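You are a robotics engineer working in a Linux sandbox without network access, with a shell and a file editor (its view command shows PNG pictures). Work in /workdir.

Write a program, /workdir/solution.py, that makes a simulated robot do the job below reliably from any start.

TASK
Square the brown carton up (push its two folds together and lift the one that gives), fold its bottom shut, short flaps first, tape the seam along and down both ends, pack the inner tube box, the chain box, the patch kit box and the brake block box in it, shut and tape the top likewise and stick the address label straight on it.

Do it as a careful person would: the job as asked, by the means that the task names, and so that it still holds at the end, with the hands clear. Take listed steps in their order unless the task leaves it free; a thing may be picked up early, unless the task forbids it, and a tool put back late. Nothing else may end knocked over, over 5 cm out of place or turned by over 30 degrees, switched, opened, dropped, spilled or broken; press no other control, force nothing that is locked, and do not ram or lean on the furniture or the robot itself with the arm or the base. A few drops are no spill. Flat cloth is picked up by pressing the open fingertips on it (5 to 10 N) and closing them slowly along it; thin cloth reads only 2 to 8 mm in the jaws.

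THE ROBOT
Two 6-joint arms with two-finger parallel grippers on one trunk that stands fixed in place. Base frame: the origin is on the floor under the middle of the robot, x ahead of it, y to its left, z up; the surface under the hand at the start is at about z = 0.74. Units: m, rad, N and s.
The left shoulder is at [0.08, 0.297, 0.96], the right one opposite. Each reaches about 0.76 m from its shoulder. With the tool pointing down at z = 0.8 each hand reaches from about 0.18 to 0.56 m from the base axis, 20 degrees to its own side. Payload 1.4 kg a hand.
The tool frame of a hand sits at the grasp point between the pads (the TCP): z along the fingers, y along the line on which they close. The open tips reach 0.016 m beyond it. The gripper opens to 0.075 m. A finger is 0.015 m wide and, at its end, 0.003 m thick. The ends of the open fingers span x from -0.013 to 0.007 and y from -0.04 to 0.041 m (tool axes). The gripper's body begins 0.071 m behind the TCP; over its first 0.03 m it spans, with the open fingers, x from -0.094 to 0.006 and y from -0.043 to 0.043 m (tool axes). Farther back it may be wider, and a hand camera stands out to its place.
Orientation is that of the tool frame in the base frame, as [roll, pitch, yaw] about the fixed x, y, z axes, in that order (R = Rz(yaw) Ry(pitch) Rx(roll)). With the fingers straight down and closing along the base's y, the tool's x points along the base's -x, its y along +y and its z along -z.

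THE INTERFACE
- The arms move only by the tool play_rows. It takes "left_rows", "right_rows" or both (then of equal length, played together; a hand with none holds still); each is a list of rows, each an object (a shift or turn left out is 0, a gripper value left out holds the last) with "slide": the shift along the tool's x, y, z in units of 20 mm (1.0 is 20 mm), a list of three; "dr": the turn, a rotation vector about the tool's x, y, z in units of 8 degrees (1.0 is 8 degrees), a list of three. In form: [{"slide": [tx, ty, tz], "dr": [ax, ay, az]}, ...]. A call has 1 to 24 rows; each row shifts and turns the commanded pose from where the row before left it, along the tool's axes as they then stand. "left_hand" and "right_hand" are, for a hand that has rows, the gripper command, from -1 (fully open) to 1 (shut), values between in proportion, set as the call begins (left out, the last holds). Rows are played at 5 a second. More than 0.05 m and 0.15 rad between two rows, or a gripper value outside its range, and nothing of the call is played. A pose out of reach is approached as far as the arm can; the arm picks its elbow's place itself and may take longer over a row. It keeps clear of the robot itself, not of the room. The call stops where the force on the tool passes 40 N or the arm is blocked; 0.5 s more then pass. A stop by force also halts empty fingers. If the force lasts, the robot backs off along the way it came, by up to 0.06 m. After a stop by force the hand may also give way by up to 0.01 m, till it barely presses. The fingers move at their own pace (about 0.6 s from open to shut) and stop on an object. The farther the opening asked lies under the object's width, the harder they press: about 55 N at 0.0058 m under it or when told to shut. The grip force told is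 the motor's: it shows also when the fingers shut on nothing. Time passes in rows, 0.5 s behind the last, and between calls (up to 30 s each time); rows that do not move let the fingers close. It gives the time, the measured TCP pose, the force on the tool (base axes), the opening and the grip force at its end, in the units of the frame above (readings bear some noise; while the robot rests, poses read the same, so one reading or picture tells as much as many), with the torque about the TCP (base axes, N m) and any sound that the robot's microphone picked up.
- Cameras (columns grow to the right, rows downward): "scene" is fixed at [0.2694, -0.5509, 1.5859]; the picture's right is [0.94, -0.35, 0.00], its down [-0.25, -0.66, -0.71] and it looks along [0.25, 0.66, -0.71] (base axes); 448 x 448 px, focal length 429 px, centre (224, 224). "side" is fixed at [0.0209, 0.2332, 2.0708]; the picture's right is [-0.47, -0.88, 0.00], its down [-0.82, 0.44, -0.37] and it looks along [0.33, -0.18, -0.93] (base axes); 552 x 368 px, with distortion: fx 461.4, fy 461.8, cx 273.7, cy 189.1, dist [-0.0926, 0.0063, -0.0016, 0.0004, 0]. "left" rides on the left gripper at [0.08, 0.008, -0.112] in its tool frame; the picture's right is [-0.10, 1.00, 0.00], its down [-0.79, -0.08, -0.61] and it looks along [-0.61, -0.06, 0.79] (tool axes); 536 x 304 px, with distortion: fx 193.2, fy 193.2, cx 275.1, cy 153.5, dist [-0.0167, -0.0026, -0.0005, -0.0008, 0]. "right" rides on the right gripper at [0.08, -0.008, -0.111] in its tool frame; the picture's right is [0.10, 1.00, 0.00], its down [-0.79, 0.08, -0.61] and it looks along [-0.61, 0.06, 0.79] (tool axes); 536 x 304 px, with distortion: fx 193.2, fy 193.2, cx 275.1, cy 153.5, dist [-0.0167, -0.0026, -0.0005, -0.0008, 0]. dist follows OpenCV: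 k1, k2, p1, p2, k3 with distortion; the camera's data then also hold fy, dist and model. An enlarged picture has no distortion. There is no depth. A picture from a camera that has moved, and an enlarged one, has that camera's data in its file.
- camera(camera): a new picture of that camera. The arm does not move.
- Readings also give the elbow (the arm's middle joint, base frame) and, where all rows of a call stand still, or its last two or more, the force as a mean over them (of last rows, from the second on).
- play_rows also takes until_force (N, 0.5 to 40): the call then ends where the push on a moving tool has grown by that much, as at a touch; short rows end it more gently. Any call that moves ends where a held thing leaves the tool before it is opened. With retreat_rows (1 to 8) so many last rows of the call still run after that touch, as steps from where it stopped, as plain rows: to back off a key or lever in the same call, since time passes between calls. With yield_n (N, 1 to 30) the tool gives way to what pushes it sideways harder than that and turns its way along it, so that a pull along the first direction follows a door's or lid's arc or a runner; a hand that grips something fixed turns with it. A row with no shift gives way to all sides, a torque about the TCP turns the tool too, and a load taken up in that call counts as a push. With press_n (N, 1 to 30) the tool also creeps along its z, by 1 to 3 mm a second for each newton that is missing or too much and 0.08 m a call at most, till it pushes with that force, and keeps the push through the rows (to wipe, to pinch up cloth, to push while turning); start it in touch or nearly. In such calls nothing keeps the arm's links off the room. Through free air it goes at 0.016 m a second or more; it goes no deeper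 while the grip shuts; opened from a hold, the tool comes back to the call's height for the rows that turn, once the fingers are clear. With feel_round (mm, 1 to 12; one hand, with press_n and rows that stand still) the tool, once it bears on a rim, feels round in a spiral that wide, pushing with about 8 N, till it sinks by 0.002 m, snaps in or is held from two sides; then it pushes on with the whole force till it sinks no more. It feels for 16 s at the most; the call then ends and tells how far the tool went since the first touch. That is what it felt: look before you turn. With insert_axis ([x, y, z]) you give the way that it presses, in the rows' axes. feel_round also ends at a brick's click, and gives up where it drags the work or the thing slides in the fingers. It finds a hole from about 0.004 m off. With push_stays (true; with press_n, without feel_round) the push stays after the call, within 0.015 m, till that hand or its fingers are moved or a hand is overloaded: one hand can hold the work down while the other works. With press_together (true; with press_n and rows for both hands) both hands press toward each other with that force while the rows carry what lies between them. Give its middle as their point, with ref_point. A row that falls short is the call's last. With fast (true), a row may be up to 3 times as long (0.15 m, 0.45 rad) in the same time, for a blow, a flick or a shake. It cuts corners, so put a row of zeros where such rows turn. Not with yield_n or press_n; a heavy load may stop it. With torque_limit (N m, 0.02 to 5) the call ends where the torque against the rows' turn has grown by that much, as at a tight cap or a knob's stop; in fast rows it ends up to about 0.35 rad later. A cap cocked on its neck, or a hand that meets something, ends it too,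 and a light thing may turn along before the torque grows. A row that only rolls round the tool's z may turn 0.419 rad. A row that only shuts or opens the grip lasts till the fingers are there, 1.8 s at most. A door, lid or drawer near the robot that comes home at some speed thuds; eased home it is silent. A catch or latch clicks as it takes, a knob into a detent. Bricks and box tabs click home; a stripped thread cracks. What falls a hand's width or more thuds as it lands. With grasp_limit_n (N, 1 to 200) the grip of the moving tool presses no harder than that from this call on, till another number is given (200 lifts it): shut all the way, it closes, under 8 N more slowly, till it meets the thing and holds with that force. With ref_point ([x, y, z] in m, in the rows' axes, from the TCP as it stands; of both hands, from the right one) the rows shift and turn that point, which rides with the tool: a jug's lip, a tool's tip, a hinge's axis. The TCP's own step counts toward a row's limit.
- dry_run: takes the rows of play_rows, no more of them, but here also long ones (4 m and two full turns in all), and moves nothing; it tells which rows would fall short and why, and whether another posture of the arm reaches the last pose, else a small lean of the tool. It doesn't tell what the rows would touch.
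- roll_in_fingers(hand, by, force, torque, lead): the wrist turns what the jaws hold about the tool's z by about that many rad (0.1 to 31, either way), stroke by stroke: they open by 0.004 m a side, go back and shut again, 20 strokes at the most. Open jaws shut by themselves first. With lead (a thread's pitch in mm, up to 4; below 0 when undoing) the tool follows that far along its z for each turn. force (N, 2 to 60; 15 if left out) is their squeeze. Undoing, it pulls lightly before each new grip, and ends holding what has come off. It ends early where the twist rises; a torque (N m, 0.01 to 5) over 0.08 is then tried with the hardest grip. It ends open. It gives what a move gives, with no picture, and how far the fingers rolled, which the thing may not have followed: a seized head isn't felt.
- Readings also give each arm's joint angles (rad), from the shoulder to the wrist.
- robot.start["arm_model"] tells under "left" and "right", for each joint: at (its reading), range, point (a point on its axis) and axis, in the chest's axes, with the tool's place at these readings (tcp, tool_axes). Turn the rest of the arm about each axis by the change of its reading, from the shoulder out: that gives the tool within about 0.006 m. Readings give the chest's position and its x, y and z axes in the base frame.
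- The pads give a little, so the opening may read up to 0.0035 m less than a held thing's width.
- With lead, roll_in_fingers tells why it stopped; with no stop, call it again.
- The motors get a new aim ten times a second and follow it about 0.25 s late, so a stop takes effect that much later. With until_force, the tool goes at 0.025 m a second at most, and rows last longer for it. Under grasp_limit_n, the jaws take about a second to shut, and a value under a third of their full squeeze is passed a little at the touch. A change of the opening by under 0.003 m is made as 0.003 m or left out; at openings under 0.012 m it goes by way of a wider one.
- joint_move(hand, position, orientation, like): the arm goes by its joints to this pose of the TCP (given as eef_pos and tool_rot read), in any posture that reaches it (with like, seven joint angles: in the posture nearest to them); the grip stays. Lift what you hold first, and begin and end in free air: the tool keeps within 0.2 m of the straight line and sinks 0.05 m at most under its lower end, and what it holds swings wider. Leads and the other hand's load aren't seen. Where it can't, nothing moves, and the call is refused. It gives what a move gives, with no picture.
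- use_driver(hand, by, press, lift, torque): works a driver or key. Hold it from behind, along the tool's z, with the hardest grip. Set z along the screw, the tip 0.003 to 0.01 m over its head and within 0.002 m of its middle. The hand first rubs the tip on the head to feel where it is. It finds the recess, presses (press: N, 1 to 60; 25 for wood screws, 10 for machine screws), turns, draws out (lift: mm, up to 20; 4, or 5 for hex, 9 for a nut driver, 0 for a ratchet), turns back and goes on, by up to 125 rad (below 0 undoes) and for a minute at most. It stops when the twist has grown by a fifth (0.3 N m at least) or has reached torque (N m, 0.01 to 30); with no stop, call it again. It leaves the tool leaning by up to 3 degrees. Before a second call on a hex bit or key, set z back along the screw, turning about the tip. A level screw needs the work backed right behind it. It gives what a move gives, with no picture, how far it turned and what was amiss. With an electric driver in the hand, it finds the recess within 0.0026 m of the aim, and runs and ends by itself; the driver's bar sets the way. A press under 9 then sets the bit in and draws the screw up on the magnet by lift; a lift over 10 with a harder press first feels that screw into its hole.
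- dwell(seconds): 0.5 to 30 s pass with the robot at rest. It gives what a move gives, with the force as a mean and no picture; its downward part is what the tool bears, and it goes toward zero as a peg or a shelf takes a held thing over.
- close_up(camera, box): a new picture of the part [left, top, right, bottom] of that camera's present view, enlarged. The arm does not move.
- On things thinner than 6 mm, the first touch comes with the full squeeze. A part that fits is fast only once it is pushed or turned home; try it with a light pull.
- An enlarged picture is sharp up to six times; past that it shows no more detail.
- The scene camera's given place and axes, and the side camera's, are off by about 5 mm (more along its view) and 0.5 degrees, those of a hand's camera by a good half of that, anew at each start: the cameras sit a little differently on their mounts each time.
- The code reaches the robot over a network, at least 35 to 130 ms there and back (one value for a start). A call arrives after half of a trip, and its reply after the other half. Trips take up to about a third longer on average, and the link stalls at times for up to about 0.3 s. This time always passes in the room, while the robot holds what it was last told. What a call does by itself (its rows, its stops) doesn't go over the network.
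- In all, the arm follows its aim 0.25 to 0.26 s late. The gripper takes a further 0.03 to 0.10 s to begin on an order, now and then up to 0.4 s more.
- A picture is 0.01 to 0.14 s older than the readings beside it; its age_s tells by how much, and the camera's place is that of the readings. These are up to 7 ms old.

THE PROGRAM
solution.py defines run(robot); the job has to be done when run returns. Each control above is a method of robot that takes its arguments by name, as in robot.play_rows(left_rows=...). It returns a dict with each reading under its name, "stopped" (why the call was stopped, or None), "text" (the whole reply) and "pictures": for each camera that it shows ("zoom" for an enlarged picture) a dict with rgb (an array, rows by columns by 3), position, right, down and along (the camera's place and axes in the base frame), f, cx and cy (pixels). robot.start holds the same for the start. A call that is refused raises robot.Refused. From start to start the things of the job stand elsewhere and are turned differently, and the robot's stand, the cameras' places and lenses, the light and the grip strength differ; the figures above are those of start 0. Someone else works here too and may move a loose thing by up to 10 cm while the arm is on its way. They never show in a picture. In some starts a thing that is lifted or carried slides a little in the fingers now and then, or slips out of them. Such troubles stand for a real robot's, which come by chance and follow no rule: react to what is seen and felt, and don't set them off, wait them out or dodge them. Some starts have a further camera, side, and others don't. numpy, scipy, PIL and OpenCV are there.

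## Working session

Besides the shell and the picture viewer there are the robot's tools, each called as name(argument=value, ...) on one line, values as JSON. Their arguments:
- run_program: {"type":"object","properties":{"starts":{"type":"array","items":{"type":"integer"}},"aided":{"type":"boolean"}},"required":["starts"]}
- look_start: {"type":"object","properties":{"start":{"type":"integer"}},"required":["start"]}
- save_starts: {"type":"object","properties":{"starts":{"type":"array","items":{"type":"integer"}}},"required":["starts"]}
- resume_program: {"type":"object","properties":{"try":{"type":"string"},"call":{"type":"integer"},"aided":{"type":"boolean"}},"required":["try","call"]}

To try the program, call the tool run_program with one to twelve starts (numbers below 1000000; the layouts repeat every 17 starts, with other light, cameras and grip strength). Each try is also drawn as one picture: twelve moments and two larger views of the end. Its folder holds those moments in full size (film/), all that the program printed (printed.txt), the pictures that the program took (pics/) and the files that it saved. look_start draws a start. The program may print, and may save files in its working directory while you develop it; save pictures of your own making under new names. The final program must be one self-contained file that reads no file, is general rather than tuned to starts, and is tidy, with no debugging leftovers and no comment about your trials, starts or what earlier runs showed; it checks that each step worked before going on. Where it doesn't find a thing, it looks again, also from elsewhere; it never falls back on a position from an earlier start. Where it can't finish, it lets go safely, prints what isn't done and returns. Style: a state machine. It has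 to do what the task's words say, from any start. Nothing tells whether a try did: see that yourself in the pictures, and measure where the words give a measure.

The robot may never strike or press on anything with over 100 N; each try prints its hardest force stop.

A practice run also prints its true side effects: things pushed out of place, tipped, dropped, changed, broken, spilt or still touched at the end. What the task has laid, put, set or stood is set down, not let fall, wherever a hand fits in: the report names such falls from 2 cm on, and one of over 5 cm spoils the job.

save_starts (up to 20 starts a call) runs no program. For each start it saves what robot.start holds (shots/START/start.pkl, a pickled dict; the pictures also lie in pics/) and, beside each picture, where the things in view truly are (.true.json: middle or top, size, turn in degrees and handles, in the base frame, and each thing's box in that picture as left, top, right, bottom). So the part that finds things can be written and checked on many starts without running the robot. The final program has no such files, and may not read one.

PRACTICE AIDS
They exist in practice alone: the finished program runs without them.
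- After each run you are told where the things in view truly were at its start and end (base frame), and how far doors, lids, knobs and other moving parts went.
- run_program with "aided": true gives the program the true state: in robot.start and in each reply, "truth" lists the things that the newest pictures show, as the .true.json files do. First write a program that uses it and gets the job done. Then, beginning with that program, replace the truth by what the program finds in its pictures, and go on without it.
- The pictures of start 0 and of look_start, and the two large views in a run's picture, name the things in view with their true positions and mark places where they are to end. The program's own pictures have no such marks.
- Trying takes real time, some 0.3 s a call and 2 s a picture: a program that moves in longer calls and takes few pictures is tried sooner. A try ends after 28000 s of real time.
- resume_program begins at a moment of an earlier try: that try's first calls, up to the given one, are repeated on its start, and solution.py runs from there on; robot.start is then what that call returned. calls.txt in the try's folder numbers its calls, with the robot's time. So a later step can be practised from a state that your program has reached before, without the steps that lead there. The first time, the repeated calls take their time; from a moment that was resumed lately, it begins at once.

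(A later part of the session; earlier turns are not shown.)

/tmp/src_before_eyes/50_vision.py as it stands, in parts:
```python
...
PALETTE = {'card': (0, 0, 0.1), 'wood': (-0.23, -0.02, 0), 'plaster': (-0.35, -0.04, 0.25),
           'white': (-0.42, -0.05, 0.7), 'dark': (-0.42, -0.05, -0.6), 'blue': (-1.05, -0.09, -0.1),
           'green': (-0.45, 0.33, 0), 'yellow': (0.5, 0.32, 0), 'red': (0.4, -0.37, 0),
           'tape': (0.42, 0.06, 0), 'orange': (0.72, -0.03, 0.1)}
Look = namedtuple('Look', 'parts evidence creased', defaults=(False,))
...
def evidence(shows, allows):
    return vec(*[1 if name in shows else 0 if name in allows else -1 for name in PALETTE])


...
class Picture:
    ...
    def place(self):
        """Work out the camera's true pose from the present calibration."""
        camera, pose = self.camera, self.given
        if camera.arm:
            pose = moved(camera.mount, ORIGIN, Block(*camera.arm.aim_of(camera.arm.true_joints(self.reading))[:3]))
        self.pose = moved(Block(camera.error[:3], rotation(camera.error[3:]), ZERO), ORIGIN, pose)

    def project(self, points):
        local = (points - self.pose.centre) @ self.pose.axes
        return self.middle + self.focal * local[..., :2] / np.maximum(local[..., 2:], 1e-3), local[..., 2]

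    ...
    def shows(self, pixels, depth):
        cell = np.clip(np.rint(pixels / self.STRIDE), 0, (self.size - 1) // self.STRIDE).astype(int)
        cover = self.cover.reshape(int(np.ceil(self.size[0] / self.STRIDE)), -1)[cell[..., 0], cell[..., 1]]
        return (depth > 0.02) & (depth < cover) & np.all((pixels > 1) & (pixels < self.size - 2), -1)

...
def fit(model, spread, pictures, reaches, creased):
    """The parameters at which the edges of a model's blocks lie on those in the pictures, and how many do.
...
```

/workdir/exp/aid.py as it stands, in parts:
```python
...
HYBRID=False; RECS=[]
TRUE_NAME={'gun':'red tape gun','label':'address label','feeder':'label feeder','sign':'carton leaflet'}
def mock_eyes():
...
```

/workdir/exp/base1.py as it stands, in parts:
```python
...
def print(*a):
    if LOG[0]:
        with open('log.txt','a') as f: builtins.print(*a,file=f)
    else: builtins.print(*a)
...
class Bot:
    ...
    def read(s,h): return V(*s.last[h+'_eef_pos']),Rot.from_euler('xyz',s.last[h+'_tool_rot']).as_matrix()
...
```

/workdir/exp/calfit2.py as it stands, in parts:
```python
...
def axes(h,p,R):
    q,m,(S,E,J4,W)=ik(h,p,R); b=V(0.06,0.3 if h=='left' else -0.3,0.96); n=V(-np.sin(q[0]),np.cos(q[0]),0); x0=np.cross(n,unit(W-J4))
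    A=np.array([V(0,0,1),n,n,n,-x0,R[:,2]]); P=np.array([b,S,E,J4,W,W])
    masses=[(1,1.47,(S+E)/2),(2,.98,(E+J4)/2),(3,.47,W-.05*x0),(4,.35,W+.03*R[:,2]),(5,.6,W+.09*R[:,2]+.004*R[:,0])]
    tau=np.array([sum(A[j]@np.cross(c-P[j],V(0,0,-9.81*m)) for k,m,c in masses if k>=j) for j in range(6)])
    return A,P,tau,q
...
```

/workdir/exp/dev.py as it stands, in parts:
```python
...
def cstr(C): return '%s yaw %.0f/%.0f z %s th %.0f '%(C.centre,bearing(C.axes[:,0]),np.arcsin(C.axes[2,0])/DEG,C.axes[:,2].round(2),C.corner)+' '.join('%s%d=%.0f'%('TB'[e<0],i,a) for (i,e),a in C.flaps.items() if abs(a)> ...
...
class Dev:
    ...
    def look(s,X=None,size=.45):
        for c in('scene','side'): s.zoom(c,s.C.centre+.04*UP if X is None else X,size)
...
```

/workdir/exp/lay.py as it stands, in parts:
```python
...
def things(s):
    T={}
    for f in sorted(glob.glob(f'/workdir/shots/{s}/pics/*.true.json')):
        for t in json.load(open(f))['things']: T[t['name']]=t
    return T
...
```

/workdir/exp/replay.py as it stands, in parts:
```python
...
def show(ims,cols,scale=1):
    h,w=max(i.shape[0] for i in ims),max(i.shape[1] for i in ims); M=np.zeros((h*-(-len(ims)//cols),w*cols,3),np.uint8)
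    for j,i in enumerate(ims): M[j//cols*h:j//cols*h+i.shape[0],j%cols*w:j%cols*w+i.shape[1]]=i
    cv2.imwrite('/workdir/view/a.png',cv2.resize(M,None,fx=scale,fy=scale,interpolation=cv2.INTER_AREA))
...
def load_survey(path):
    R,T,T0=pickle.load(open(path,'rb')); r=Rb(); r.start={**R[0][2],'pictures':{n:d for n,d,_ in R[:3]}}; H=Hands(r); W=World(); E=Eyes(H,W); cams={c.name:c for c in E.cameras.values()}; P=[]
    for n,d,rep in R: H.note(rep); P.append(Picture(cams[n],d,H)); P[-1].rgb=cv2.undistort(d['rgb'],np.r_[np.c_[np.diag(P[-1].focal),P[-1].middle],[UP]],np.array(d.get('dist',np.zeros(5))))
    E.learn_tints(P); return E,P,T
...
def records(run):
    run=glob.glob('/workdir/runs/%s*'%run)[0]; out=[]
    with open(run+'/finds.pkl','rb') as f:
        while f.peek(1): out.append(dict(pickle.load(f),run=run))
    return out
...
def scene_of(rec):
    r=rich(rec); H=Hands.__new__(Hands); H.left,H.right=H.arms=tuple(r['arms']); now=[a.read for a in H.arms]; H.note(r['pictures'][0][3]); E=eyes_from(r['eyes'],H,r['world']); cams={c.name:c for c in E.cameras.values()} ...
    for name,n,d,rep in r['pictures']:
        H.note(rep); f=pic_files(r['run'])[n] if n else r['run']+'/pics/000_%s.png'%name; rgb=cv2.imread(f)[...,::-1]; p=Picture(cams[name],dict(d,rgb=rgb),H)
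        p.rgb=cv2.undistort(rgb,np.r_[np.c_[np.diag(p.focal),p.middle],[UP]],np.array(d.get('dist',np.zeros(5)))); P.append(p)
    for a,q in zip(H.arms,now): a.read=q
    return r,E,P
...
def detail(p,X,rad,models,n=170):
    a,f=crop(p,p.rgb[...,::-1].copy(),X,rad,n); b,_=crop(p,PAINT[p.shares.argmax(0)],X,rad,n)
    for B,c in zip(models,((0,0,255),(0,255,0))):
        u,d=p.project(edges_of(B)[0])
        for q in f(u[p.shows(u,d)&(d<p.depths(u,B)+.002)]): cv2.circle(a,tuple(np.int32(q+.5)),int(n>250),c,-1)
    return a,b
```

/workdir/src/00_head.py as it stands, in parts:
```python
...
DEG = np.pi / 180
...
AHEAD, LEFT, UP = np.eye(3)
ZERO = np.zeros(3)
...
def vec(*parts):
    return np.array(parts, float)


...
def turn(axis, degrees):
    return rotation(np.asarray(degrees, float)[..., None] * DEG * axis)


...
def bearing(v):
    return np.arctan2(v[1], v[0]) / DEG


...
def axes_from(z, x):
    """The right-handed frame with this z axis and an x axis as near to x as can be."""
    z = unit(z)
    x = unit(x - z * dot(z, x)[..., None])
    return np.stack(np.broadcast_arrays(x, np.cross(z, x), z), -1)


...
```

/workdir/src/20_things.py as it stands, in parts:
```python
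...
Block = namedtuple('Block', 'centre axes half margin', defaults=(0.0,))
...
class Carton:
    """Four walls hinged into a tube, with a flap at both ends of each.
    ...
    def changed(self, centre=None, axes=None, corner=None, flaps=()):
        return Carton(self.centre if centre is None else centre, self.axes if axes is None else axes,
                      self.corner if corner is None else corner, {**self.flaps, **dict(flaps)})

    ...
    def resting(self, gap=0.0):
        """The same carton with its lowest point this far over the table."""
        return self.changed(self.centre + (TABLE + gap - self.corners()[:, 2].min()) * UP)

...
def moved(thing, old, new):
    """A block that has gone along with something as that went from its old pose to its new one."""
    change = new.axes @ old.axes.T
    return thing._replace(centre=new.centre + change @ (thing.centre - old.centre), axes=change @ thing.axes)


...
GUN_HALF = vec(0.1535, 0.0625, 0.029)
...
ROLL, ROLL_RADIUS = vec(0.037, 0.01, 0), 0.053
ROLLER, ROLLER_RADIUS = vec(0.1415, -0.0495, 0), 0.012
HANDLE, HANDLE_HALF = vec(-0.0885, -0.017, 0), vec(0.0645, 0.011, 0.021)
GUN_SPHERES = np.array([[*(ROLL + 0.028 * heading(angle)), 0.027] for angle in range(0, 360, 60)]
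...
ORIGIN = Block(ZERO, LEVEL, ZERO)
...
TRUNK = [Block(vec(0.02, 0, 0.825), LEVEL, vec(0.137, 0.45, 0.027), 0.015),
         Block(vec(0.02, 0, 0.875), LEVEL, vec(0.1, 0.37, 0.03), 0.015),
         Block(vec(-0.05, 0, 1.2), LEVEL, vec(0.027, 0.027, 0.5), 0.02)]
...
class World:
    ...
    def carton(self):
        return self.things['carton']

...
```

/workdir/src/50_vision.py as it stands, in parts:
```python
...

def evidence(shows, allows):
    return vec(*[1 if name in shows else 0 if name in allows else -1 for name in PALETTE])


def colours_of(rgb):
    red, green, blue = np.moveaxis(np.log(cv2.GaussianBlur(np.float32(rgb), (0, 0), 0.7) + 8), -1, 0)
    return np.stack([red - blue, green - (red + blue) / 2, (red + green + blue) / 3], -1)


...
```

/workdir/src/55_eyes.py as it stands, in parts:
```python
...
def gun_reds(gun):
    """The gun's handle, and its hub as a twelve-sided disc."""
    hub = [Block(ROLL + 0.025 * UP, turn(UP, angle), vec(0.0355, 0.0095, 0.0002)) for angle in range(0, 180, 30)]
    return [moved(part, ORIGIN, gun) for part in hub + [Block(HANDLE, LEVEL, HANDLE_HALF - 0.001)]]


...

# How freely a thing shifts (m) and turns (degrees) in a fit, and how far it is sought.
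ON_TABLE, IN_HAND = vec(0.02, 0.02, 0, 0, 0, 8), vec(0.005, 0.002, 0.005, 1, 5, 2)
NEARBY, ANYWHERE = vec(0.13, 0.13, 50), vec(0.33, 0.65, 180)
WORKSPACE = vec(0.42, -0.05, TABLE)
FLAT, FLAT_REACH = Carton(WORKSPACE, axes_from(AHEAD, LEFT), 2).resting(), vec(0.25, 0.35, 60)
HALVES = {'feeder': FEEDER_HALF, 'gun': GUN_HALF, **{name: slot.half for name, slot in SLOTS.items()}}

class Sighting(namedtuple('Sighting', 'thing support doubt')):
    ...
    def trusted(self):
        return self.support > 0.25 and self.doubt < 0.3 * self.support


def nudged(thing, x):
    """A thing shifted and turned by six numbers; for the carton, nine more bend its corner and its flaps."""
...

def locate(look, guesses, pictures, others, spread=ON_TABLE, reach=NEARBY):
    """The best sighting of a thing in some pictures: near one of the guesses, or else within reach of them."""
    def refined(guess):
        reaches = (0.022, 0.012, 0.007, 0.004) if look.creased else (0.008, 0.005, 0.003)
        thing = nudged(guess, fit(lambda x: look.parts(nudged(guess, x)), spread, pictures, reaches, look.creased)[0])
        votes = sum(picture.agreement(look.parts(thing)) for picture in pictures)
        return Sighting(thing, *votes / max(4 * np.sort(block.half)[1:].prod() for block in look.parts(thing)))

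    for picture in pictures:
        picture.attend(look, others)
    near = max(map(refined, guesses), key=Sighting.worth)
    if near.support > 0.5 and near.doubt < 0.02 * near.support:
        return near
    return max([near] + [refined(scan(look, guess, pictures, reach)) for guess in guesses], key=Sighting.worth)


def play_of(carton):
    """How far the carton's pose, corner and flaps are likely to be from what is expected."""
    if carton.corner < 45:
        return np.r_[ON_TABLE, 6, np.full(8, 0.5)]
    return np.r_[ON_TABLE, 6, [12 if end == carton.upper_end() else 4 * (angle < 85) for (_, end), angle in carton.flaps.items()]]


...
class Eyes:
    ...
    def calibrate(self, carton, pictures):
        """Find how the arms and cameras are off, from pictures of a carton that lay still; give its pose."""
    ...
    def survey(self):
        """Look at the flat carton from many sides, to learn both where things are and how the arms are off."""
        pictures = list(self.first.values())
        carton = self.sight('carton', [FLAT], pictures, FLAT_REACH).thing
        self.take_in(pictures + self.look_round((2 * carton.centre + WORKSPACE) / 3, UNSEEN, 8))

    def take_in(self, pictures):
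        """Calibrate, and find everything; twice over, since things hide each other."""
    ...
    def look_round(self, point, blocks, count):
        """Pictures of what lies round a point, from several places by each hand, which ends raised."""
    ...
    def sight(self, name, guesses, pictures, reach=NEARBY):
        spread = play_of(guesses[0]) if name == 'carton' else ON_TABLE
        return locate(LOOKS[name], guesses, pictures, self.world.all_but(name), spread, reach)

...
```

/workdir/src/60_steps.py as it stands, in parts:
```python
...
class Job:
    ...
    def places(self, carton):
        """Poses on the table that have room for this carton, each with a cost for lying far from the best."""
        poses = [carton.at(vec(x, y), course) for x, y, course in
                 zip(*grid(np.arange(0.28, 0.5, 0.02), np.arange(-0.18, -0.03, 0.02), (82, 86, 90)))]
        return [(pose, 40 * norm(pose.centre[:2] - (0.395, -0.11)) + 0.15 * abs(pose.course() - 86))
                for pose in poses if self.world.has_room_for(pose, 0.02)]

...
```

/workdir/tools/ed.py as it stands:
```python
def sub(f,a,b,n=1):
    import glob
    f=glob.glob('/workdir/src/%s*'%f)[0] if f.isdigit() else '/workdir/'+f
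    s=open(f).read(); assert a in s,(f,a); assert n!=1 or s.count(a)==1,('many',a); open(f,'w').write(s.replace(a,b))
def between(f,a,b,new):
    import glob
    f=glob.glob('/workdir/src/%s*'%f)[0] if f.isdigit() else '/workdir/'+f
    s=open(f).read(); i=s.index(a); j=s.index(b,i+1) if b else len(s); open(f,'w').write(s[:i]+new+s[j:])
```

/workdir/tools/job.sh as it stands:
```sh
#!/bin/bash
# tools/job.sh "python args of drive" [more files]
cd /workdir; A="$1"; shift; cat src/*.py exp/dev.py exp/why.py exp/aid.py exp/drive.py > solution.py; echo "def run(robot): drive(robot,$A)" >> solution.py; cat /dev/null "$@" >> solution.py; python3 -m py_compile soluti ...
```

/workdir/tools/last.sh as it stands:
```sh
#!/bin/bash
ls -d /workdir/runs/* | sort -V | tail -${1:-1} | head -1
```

View /workdir/view/a.png

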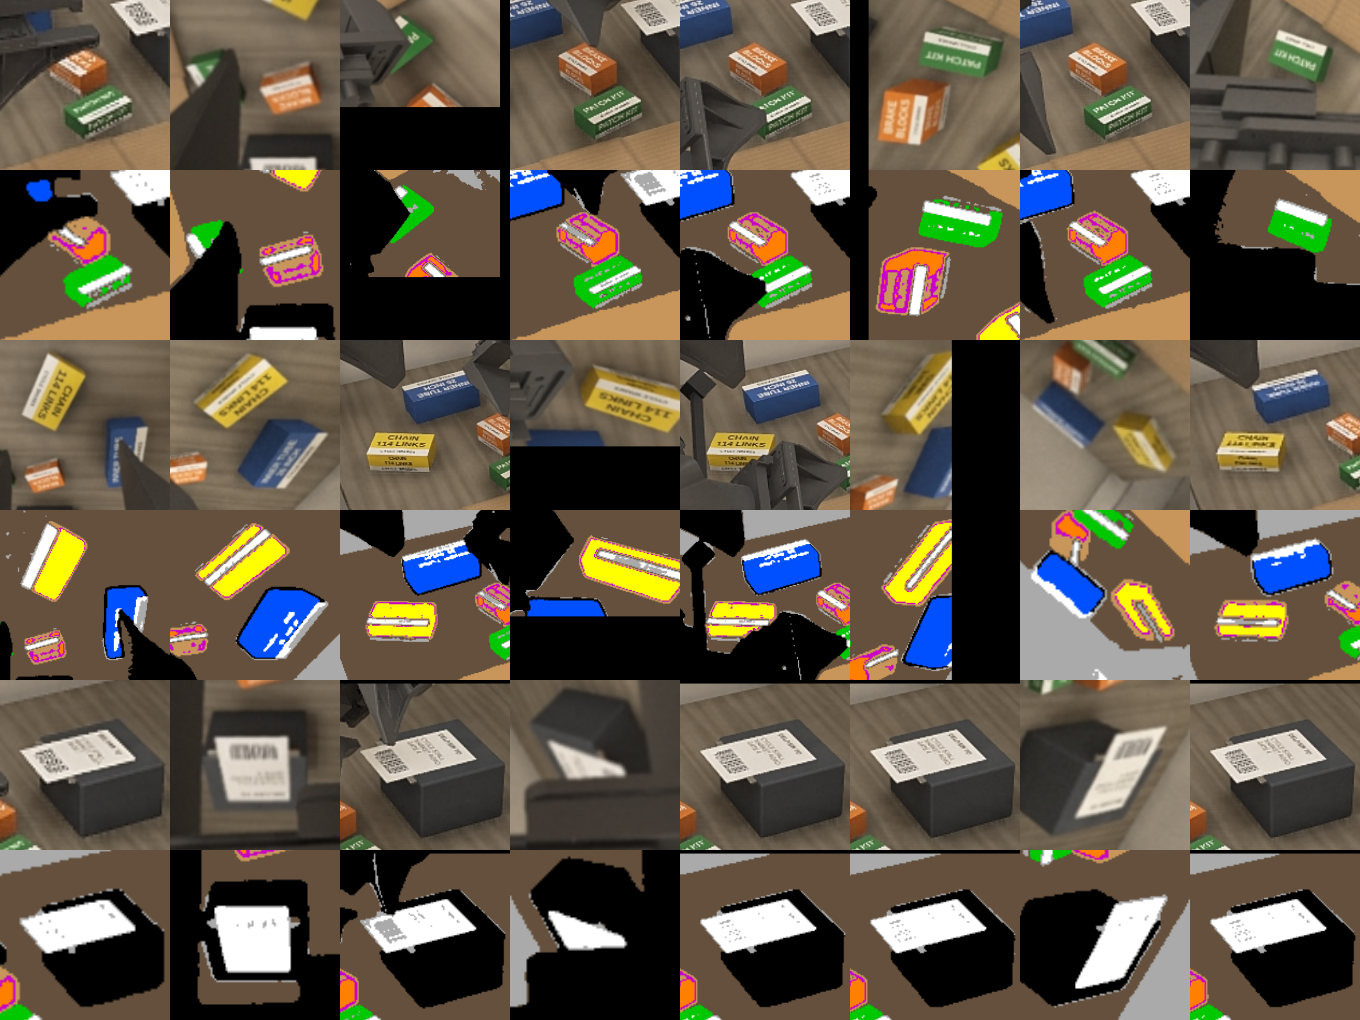

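```bash
cd /workdir/tools; python3 - <<'EOF'
from ed import *
between('50','def evidence(','\n\ndef colours_of','''def evidence(**weights):
    return vec(*[weights.get(name, -1) for name in PALETTE])
''')
between('55','GREYS = ','\n# How freely','''PRINT = dict(white=0.6, plaster=0, dark=0)
LOOKS = {'carton': Look(Carton.blocks, evidence(card=1, tape=1, dark=0, white=0, red=0, orange=0, yellow=0, green=0, blue=0), True),
         'gun': Look(gun_reds, evidence(red=1, dark=0, white=0, tape=0, orange=0)),
         'sign': Look(alone, evidence(white=1, dark=0, plaster=0, card=0, tape=0)),
         'feeder': Look(alone, evidence(dark=1, white=0)),
         'label': Look(alone, evidence(white=1, plaster=0, dark=-0.5)),
         'table': Look(alone, evidence(**{**dict.fromkeys(PALETTE, 0), 'wood': 1, 'plaster': -1, 'white': -1})),
         'inner tube box': Look(alone, evidence(blue=1, **PRINT)),
         'chain box': Look(alone, evidence(yellow=1, tape=0, card=-0.3, **PRINT)),
         'patch kit box': Look(alone, evidence(green=1, **PRINT)),
         'brake block box': Look(alone, evidence(orange=1, tape=0.7, red=0, card=-0.1, **PRINT))}
''')
sub('55',"(0.022, 0.012, 0.007, 0.004) if look.creased else (0.008, 0.005, 0.003)","(0.022, 0.012, 0.007, 0.004) if look.creased else (0.012, 0.008, 0.005, 0.003)")
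EOF
cd ..;OMP_NUM_THREADS=1 python3 /tmp/t5.py 089 > /tmp/o1 2>&1 & cd /workdir; OMP_NUM_THREADS=1 python3 /tmp/t5.py 090; wait; cat /tmp/o1
cat > /tmp/t6.py <<'EOF'
exec(open('/workdir/exp/replay.py').read())
R=records('090'); r,E,P=scene_of(R[1]); W=E.world; ims=[]; g=E.sight('gun',[W.things['gun']],P).thing; print(g)
for X,rad in((g.centre,.17),):
    A=[]
    for p in P:
        if p.shows(*p.project(X[None]))[0]: A.append(detail(p,X,rad,[gun_reds(g)],260))
    A=A[::max(1,len(A)//5)][:5]; ims+=[a for a,b in A]+[b for a,b in A]
show(ims,5)
EOF
rm view/a.png; OMP_NUM_THREADS=1 python3 /tmp/t6.py
```

```text
start 3 edge 0.260/0.268 wall 0.415/0.420 sign foot 0.712 [ 0.72  0.72 -0.22] 38s [ 0.411 -0.691 -0.447  1.798 -0.739 -4.567] [-0.485  0.6   -0.544  5.995  0.245  1.392]
    carton 67.9/3.5 +1 +1 +5 yaw-0.6 th+4  | 72.3/0.3 -5 -2 +5 yaw-0.0 th+3 
    sign 2.9/1.6 [ 0.804 -0.214  0.871]
    feeder 7.8/1.4 [0.642 0.139 0.776] | 7.8/1.4 [0.642 0.139 0.776]
    gun 8.8/2.4 [ 0.503 -0.484  0.769] | 9.0/2.5 [ 0.502 -0.478  0.769]
    inner tube box 7.8/0.3 -7 -2 +0 yaw+0.5 | 7.8/0.3 -7 -2 +0 yaw+0.5
    chain box 7.0/1.3 -4 +1 +0 yaw-0.3 | 7.0/1.3 -4 +1 +0 yaw-0.3
    patch kit box 7.4/1.1 -4 -1 +0 yaw+1.3 | 7.4/1.1 -4 -1 +0 yaw+1.3
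    brake block box 5.6/1.9 -5 -2 +0 yaw+2.0 | 5.6/1.9 -5 -2 +0 yaw+1.6
    label 5.0/0.1 -7 -2 +0 yaw+0.6
start 13 edge 0.160/0.100 wall 0.480/0.501 sign foot 0.569 [ 0.56  0.57 -0.19] 38s [-0.365  0.233  0.456 -1.651  1.428 -3.24 ] [-0.246  0.687 -0.507 -1.351  1.924 -2.343]
    carton 65.3/2.5 +1 -8 -0 yaw-0.2 th-0  | 67.2/0.6 -1 -1 +0 yaw+0.3 th+0 
    sign 3.8/1.6 [ 0.661 -0.191  0.871]
    feeder 8.8/1.5 -7 +1 -1 yaw-0.4 | 8.8/1.5 -7 +1 -1 yaw-0.4
    gun 7.8/1.3 [ 0.379 -0.419  0.769] | 7.8/1.3 [ 0.379 -0.419  0.769]
    inner tube box 8.9/0.1 -4 +0 +0 yaw-0.4 | 8.9/0.1 -4 +0 +0 yaw-0.4
    chain box 5.5/0.9 -6 -1 +0 yaw+0.6 | 5.5/0.9 -6 -1 +0 yaw+0.5
    patch kit box 2.5/0.5 -6 +1 +0 yaw+2.3 | 2.5/0.5 -6 +1 +0 yaw+2.3
    brake block box 5.1/0.6 -6 +1 +0 yaw+0.5 | 5.1/0.6 -6 +1 +0 yaw+0.5
    label 6.2/0.2 -4 +1 +0 yaw+0.0
Block(centre=array([ 0.486, -0.483,  0.769]), axes=array([[ 0.995, -0.105,  0.   ],
       [ 0.105,  0.995,  0.   ],
       [ 0.   ,  0.   ,  1.   ]]), half=array([0.153, 0.062, 0.029]), margin=0.0)
```

View /workdir/view/a.png

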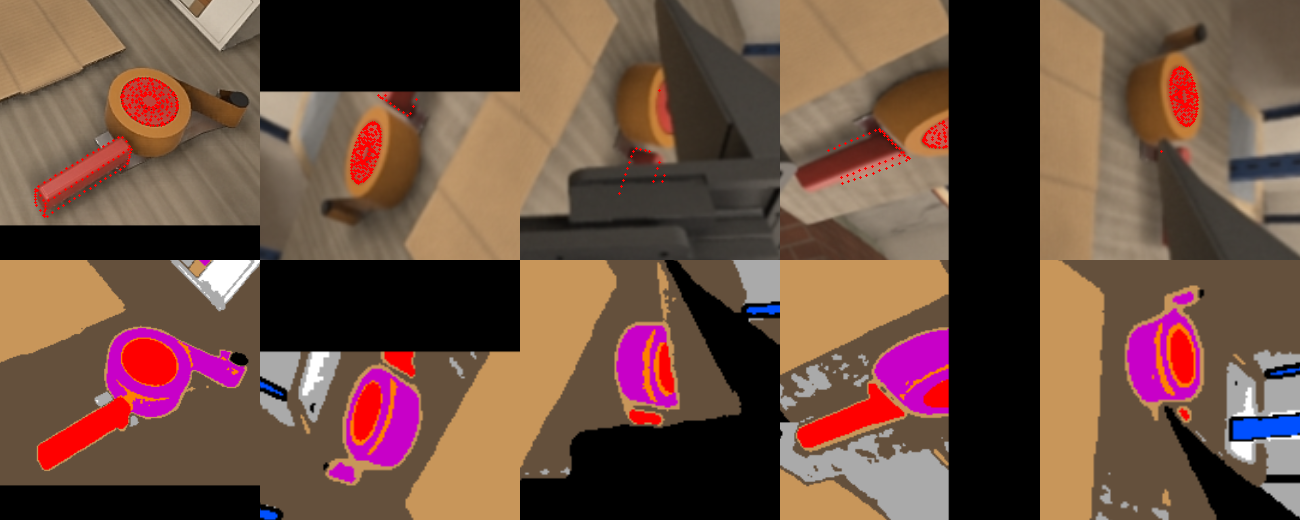

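```bash
cd /workdir; cat > /tmp/t6.py <<'EOF'
exec(open('/workdir/exp/replay.py').read())
def data():
    r,E,P=scene_of(records('090')[1]); E.world.walls=[]; yield E,P,E.world.things['gun']
    E,P,T=load_survey('/workdir/runs/089_start13/survey.pkl'); print(T.get('red tape gun')); yield E,P,Block(vec(.379,-.419,.769),turn(UP,0),GUN_HALF)
for E,P,g in data():
    for a in E.hands.arms: a.offset=np.zeros(6); a.shift=ZERO
    for c in E.cameras.values(): c.error=np.zeros(6)
    for p in P: p.place()
    E.world.things={}; C=E.sight('carton',[FLAT],P,FLAT_REACH).thing; print(cstr(C)); C=E.calibrate(C.changed(corner=2).resting(),P); print(cstr(C),cstr(E.sight('carton',[C],P).thing),*[a.offset/DEG for a in E.hands.arms])
    g=E.sight('gun',[g],P).thing
    def model(x):
        hub = [Block(ROLL + (0.025+x[6]) * UP, turn(UP, angle), vec(0.0355, 0.0095, 0.0002)) for angle in range(0, 180, 30)]
        return [moved(part, ORIGIN, nudged(g,x[:6])) for part in hub + [Block(HANDLE+vec(x[7],0,x[8]), np.diag(1+x[9:12]/HANDLE_HALF), HANDLE_HALF)]]
    for k in range(3):
        x,n=fit(model,np.r_[ON_TABLE,[.004]*6],P,(.008,.005,.003),False); g=nudged(g,x[:6]); HANDLE=HANDLE+vec(x[7],0,x[8]); HANDLE_HALF=HANDLE_HALF+x[9:12]
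    print(g.centre,bearing(g.axes[:,0]),x[6]*1e3,HANDLE*1e3,HANDLE_HALF*1e3,n)
EOF
OMP_NUM_THREADS=1 python3 /tmp/t6.py
```

```text
[ 0.451 -0.169  0.752] yaw 89/0 z [ 1.   -0.01  0.  ] th 6 
[ 0.444 -0.167  0.746] yaw 90/0 z [ 1. -0.  0.] th 2  [ 0.444 -0.167  0.746] yaw 90/0 z [ 1. -0.  0.] th 2 T2=2 [ 0.188  0.635 -0.982  2.256 -0.492 -4.691] [-0.266 -0.111 -0.045  5.873  1.016  2.013]
[ 0.491 -0.48   0.769] 4.768129305523661 0.23146499148762242 [-85.585 -17.      2.556] [61.337 10.74  14.465] 682
{'name': 'red tape gun', 'centre': [0.381, -0.417, 0.769], 'size': [0.307, 0.125, 0.058], 'yaw': -6.0, 'tilt': 0, 'foot_top_z': [0.74, 0.798], 'handles': [[0.287, -0.425, 0.769]]}
[ 0.26  -0.096  0.746] yaw 95/0 z [1.   0.09 0.  ] th 2 
[ 0.257 -0.089  0.747] yaw 96/0 z [1.  0.1 0. ] th 2  [ 0.257 -0.089  0.747] yaw 96/0 z [1.  0.1 0. ] th 2  [-0.367  0.228  0.459 -1.655  1.428 -3.233] [-0.251  0.689 -0.502 -1.36   1.924 -2.353]
[ 0.379 -0.418  0.769] -5.8455086366598525 2.1771410969128695 [-86.683 -17.     -0.293] [64.756 10.642 13.47 ] 589
```

```bash
cd /workdir/tools; python3 - <<'EOF'
from ed import *
sub('20',"vec(-0.0885, -0.017, 0), vec(0.0645, 0.011, 0.021)","vec(-0.088, -0.017, 0), vec(0.064, 0.011, 0.014)")
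sub('55',"HANDLE_HALF - 0.001","HANDLE_HALF")
sub('55',"ROLL + 0.025 * UP","ROLL + 0.026 * UP")
sub('55',"carton = self.sight('carton', [FLAT], pictures, FLAT_REACH).thing\n        self.take_in(pictures + self.look_round((2 * carton.centre + WORKSPACE)","self.take_in(pictures + self.look_round((2 * flat_carton_in(pictures).centre + WORKSPACE)")
sub('55',"self.sight('carton', [FLAT], pictures, FLAT_REACH).thing","flat_carton_in(pictures)")
sub('55',"FLAT, FLAT_REACH = Carton(WORKSPACE, axes_from(AHEAD, LEFT), 2).resting(), vec(0.25, 0.35, 60)\n","")
sub('55',"def play_of(","""def flat_carton_in(pictures):
    flat = Carton(WORKSPACE, axes_from(AHEAD, LEFT), 2).resting()
    return locate(LOOKS['carton'], [flat], pictures, TRUNK, ON_TABLE, vec(0.25, 0.35, 60)).thing


def play_of(""")
sub('55',"spread=ON_TABLE, reach=NEARBY):\n    \"\"\"The best","spread, reach):\n    \"\"\"The best")
sub('55',"self.doubt < 0.3 *","self.doubt < 0.5 *")
sub('60',"np.arange(0.28, 0.5, 0.02), np.arange(-0.18, -0.03, 0.02)","np.arange(0.32, 0.5, 0.02), np.arange(-0.14, -0.03, 0.02)")
sub('60',"(0.395, -0.11)","(0.395, -0.08)")
EOF
cd ..; tools/job.sh "None,hybrid=True,troubles=2"
```

```text
(no output)
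```

run_program(starts=[3], aided=true)

```text
start 3: the program ran to its end; ended at 360 s after 158 calls; force stops 0; side effects: none; picture: runs/091_start3/film.png
truly, at the start (base frame, m): brown carton middle [0.45, -0.09, 0.742], turned -90.0 degrees; inner tube box middle [0.461, 0.283, 0.761], turned -176.0 degrees; brown carton inside top [0.405, -0.09, 0.823], turned -90.0 degrees; chain box middle [0.363, 0.169, 0.755], turned -29.0 degrees; patch kit box middle [0.5, 0.062, 0.752], turned 15.0 degrees; brake block box middle [0.51, 0.15, 0.755], turned -72.0 degrees; address label middle [0.625, 0.14, 0.815], turned -90.0 degrees; brown carton left bottom flap middle [0.363, -0.06, 0.748], turned to 0.0 degrees (shut 90.0, open 0.0); brown carton front bottom flap middle [0.359, -0.09, 0.742], turned to 0.0 degrees (shut 90.0, open 0.0); brown carton left wall middle [0.45, -0.06, 0.748], turned to 2.0 degrees (shut 90.0, open 0.0); brown carton back bottom flap middle [0.359, -0.25, 0.751], turned to 0.0 degrees (shut 90.0, open 0.0); brown carton right bottom flap middle [0.363, -0.28, 0.745], turned to -0.0 degrees (shut 90.0, open 0.0); brown carton back wall middle [0.45, -0.25, 0.751], turned to 178.0 degrees (shut 90.0, open 0.0); brown carton right wall middle [0.45, -0.28, 0.745], turned to 2.0 degrees (shut 90.0, open 0.0); brown carton left top flap middle [0.537, -0.06, 0.748], turned to 0.0 degrees (shut 90.0, open 0.0); brown carton front top flap middle [0.541, -0.09, 0.742], turned to 0.0 degrees (shut 90.0, open 0.0)
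truly, at the end (base frame, m): brown carton middle [0.407, -0.026, 0.742], turned -90.0 degrees; inner tube box middle [0.461, 0.283, 0.761], turned -176.0 degrees; brown carton inside top [0.363, -0.026, 0.823], turned -90.0 degrees; chain box middle [0.363, 0.169, 0.755], turned -29.0 degrees; patch kit box middle [0.504, 0.106, 0.752], turned -1.0 degrees; brake block box middle [0.511, 0.16, 0.755], turned -76.0 degrees; address label middle [0.625, 0.14, 0.815], turned -90.0 degrees; brown carton left wall middle [0.408, 0.034, 0.807], turned to 50.4 degrees (shut 90.0, open 0.0); brown carton left bottom flap middle [0.32, 0.035, 0.807], turned to 0.0 degrees (shut 90.0, open 0.0); brown carton left top flap middle [0.495, 0.034, 0.807], turned to 0.1 degrees (shut 90.0, open 0.0); brown carton front bottom flap middle [0.316, -0.025, 0.742], turned to 0.1 degrees (shut 90.0, open 0.0); brown carton front top flap middle [0.499, -0.027, 0.742], turned to 0.1 degrees (shut 90.0, open 0.0); brown carton back wall middle [0.407, -0.128, 0.869], turned to 129.6 degrees (shut 90.0, open 0.0); brown carton back bottom flap middle [0.315, -0.127, 0.869], turned to 0.0 degrees (shut 90.0, open 0.0); brown carton back top flap middle [0.498, -0.129, 0.869], turned to 0.0 degrees (shut 90.0, open 0.0); brown carton right wall middle [0.406, -0.189, 0.804], turned to 50.4 degrees (shut 90.0, open 0.0)
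truly, parts that move: brown carton left bottom flap turns from 90 (shut) to 0 (open) degrees: 0 at the start, 0 to 0 on the way, 0 at the end; brown carton front bottom flap turns from 90 (shut) to 0 (open) degrees: 0 at the start, 0 to 0.1 on the way, 0.1 at the end; brown carton left wall turns from 90 (shut) to 0 (open) degrees: 2 at the start, 2 to 111.5 on the way, 50.4 at the end; brown carton back bottom flap turns from 90 (shut) to 0 (open) degrees: 0 at the start, 0 to 0 on the way, 0 at the end; brown carton right bottom flap turns from 90 (shut) to 0 (open) degrees: -0 at the start, -0 to -0 on the way, -0 at the end; brown carton back wall turns from 90 (shut) to 0 (open) degrees: 178 at the start, 68.5 to 178 on the way, 129.6 at the end; brown carton right wall turns from 90 (shut) to 0 (open) degrees: 2 at the start, 2 to 111.5 on the way, 50.4 at the end; brown carton left top flap turns from 90 (shut) to 0 (open) degrees: 0 at the start, 0 to 0.1 on the way, 0.1 at the end
square_up the carton fell flat again
square_up the right arm has no free way
square_up the right arm has no free way
```

```bash
cd /workdir; cut -c1-250 $(tools/last.sh)/log.txt | sed 's/  */ /g' | head -90
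```

```text
=== #0 survey t=0 cpu=1 
#49 take_in sign [ 0.8 -0.206 0.871] -0 | off 45 slrl 3.08/1.33 2s 
#49 take_in feeder [0.641 0.144 0.776] -91 | off 453 slrl 7.74/1.26 2s 
#49 take_in gun [ 0.49 -0.481 0.769] 5 | off 445 slrl 13.67/0.76 2s 
#49 take_in inner tube box [0.456 0.291 0.761] 5 | off 351 slrl 8.06/0.21 2s -5 +8 +0 yaw+0.9 <<<<
#49 take_in chain box [0.358 0.173 0.755] -28 | off 281 slrl 7.18/1.53 2s -5 +4 +0 yaw+0.7 
#49 take_in patch kit box [0.494 0.066 0.752] 16 | off 165 slrl 7.44/0.85 2s -6 +4 +0 yaw+0.5 <<<<
#49 take_in brake block box [0.505 0.154 0.755] -68 | off 339 slrl 5.84/1.81 2s -5 +4 +0 yaw+4.2 <<<<
#49 take_in carton [ 0.45 -0.17 0.747] yaw 90/-0 z [1. 0. 0.03] th 2 | off 0 slrl 72.22/0.38 1s -7 +3 -1 yaw-0.2 th-0 
#49 take_in feeder [0.641 0.144 0.776] -91 | off 0 slrl 7.74/1.26 2s 
#49 take_in gun [ 0.489 -0.481 0.769] 5 | off 0 slrl 13.69/0.76 2s 
#49 take_in inner tube box [0.456 0.291 0.761] -176 | off 10 slrl 8.06/0.21 2s -5 +8 +0 yaw+0.3 <<<<
#49 take_in chain box [0.358 0.173 0.755] -28 | off 0 slrl 7.17/1.53 2s -5 +4 +0 yaw+0.5 
#49 take_in patch kit box [0.494 0.066 0.752] 15 | off 8 slrl 7.44/0.85 2s -6 +4 +0 yaw+0.5 <<<<
#49 take_in brake block box [0.505 0.154 0.755] -68 | off 14 slrl 5.84/1.81 2s -5 +4 +0 yaw+4.3 <<<<
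#49 take_in label [0.618 0.143 0.815] 0 | off 24 slrl 4.95/0.11 2s -7 +3 +0 yaw+0.0 
=== #49 lay_gun_ready t=108 cpu=39 
#56 take_gun gun [ 0.49 -0.483 0.769] 5 | off 2 sr 1.80/0.16 0s -9 +0 +0 yaw-0.2 <<<<
#65 held gun slid [0. 0. 0.] [0. 0. 0.] +0 +4 -0 yaw-1.1 tilt-0.5 | +0 +4 -0 yaw-1.1 tilt-0.5 |
#75 put_down gun [ 0.464 -0.568 0.769] 41 | off 14 sr 1.19/0.05 0s -6 -4 +0 yaw-0.2 
=== #75 square_up t=165 cpu=40 
#85 slide_flat carton [ 0.45 -0.17 0.746] yaw 90/-0 z [ 1. 0. -0.] th 2 | off 0 slr 6.11/0.02 0s -7 +3 -0 yaw-0.2 th-0 
#89 slide_flat carton [ 0.409 -0.191 0.746] yaw 90/-0 z [ 1. 0.01 -0. ] th 2 | off 21 slr 6.66/0.02 0s -6 +3 -0 yaw-0.2 th-0 
#97 square_up carton [ 0.409 -0.191 0.746] yaw 90/-0 z [ 1. 0.01 -0. ] th 2 | off 1 slr 6.08/0.06 1s -6 +2 +0 yaw-0.3 th+0 
#109 square_up carton [ 0.41 -0.192 0.765] yaw 90/1 z [ 1. -0.01 -0. ] th 15 | off 19 slr 4.53/0.08 1s -7 +1 +7 yaw-0.6 th-6 <<<<
#119 square_up carton [ 0.407 -0.077 0.806] yaw 90/0 z [ 1. -0.01 0. ] th 50 | off 133 slr 4.73/0.93 1s -7 +55 +18 yaw-1.0 th+42 T1+4 T2-3 B2-3 <<<<
TROUBLE the carton fell flat again #119 ['square_up:1891']
l [0.37 0.113 0.911] err [-3 2 -2] dq [ 0.1 0. -0.8 0.7 0.3 0.7] F [0.2 2.3 2.3] w 0.0000
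r [ 0.402 -0.341 0.89 ] err [-1 -1 1] dq [-0. 0.1 0.3 0.3 -0.4 -0.9] F [-0.7 0.2 -1.7] w 0.0000
=== #119 take_stock t=236 cpu=47 
#138 take_stock carton [ 0.407 -0.077 0.805] yaw 90/0 z [ 1. -0.01 -0. ] th 50 | off 7 lslr 13.02/0.07 1s -6 +2 -0 yaw+0.1 th-0 
#138 take_stock gun [ 0.461 -0.561 0.769] 40 | off 8 lslr 3.68/0.26 1s 
#138 take_stock inner tube box [0.456 0.292 0.761] -178 | off 13 lslr 4.25/0.03 0s -5 +9 +0 yaw-1.7 <<<<
#138 take_stock chain box [0.357 0.173 0.755] -28 | off 1 lslr 1.45/0.13 1s -6 +4 +0 yaw+0.8 <<<<
#138 take_stock patch kit box [0.501 0.109 0.752] 1 | off 72 lslr 1.49/0.40 1s -3 +3 +0 yaw+1.7 
#138 take_stock brake block box [0.506 0.166 0.755] -79 | off 28 lslr 1.35/0.55 1s -5 +6 +0 yaw-2.8 <<<<
=== #138 square_up t=287 cpu=51 
TROUBLE the right arm has no free way #139 ['square_up:1852', 'slide_flat:1846', 'approach:1707', 'travel:1122', 'find_route:608']
l [0.401 0.053 0.842] err [-1 -1 1] dq [ 0. 0.6 -0.5 -0.6 -0.5 -0.9] F [-0.1 -0.9 -1.9] w 0.0000
r [ 0.294 -0.298 1.185] err [-2 0 2] dq [-0. -0.4 0.5 0.2 0.5 0.7] F [-0. 0.6 -0.5] w 0.0000
=== #139 take_stock t=296 cpu=60 
#157 take_stock carton [ 0.407 -0.077 0.805] yaw 90/0 z [ 1. -0.01 -0. ] th 50 B3=-2 | off 3 lslr 12.26/0.15 1s -6 +1 +2 yaw+0.3 th-1 T1+3 
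#157 take_stock gun [ 0.46 -0.561 0.769] 40 | off 1 lslr 3.09/0.12 1s 
#157 take_stock inner tube box [0.456 0.291 0.761] -178 | off 13 lslr 6.02/0.03 0s -5 +8 +0 yaw-1.7 <<<<
#157 take_stock chain box [0.357 0.172 0.755] -28 | off 9 lslr 2.15/0.30 1s -6 +3 +0 yaw+0.9 <<<<
#157 take_stock patch kit box [0.501 0.11 0.752] -1 | off 4 lslr 1.74/0.17 1s -3 +4 +0 yaw-0.2 
#157 take_stock brake block box [0.506 0.165 0.755] -78 | off 10 lslr 1.81/0.71 1s -5 +5 +0 yaw-2.0 <<<<
=== #157 square_up t=352 cpu=64 
TROUBLE the right arm has no free way #158 ['square_up:1852', 'slide_flat:1846', 'approach:1707', 'travel:1122', 'find_route:608']
l [0.4 0.052 0.842] err [ 0 -2 -1] dq [-0. 0.3 -0.5 -0.3 -0.4 -1. ] F [ 0.2 -0.7 -0.2] w 0.0000
r [ 0.296 -0.296 1.185] err [1 2 1] dq [-0.5 -0.7 0.5 0.5 0.7 0.3] F [-1.6 0.4 1.3] w 0.0000
=== end #158
```

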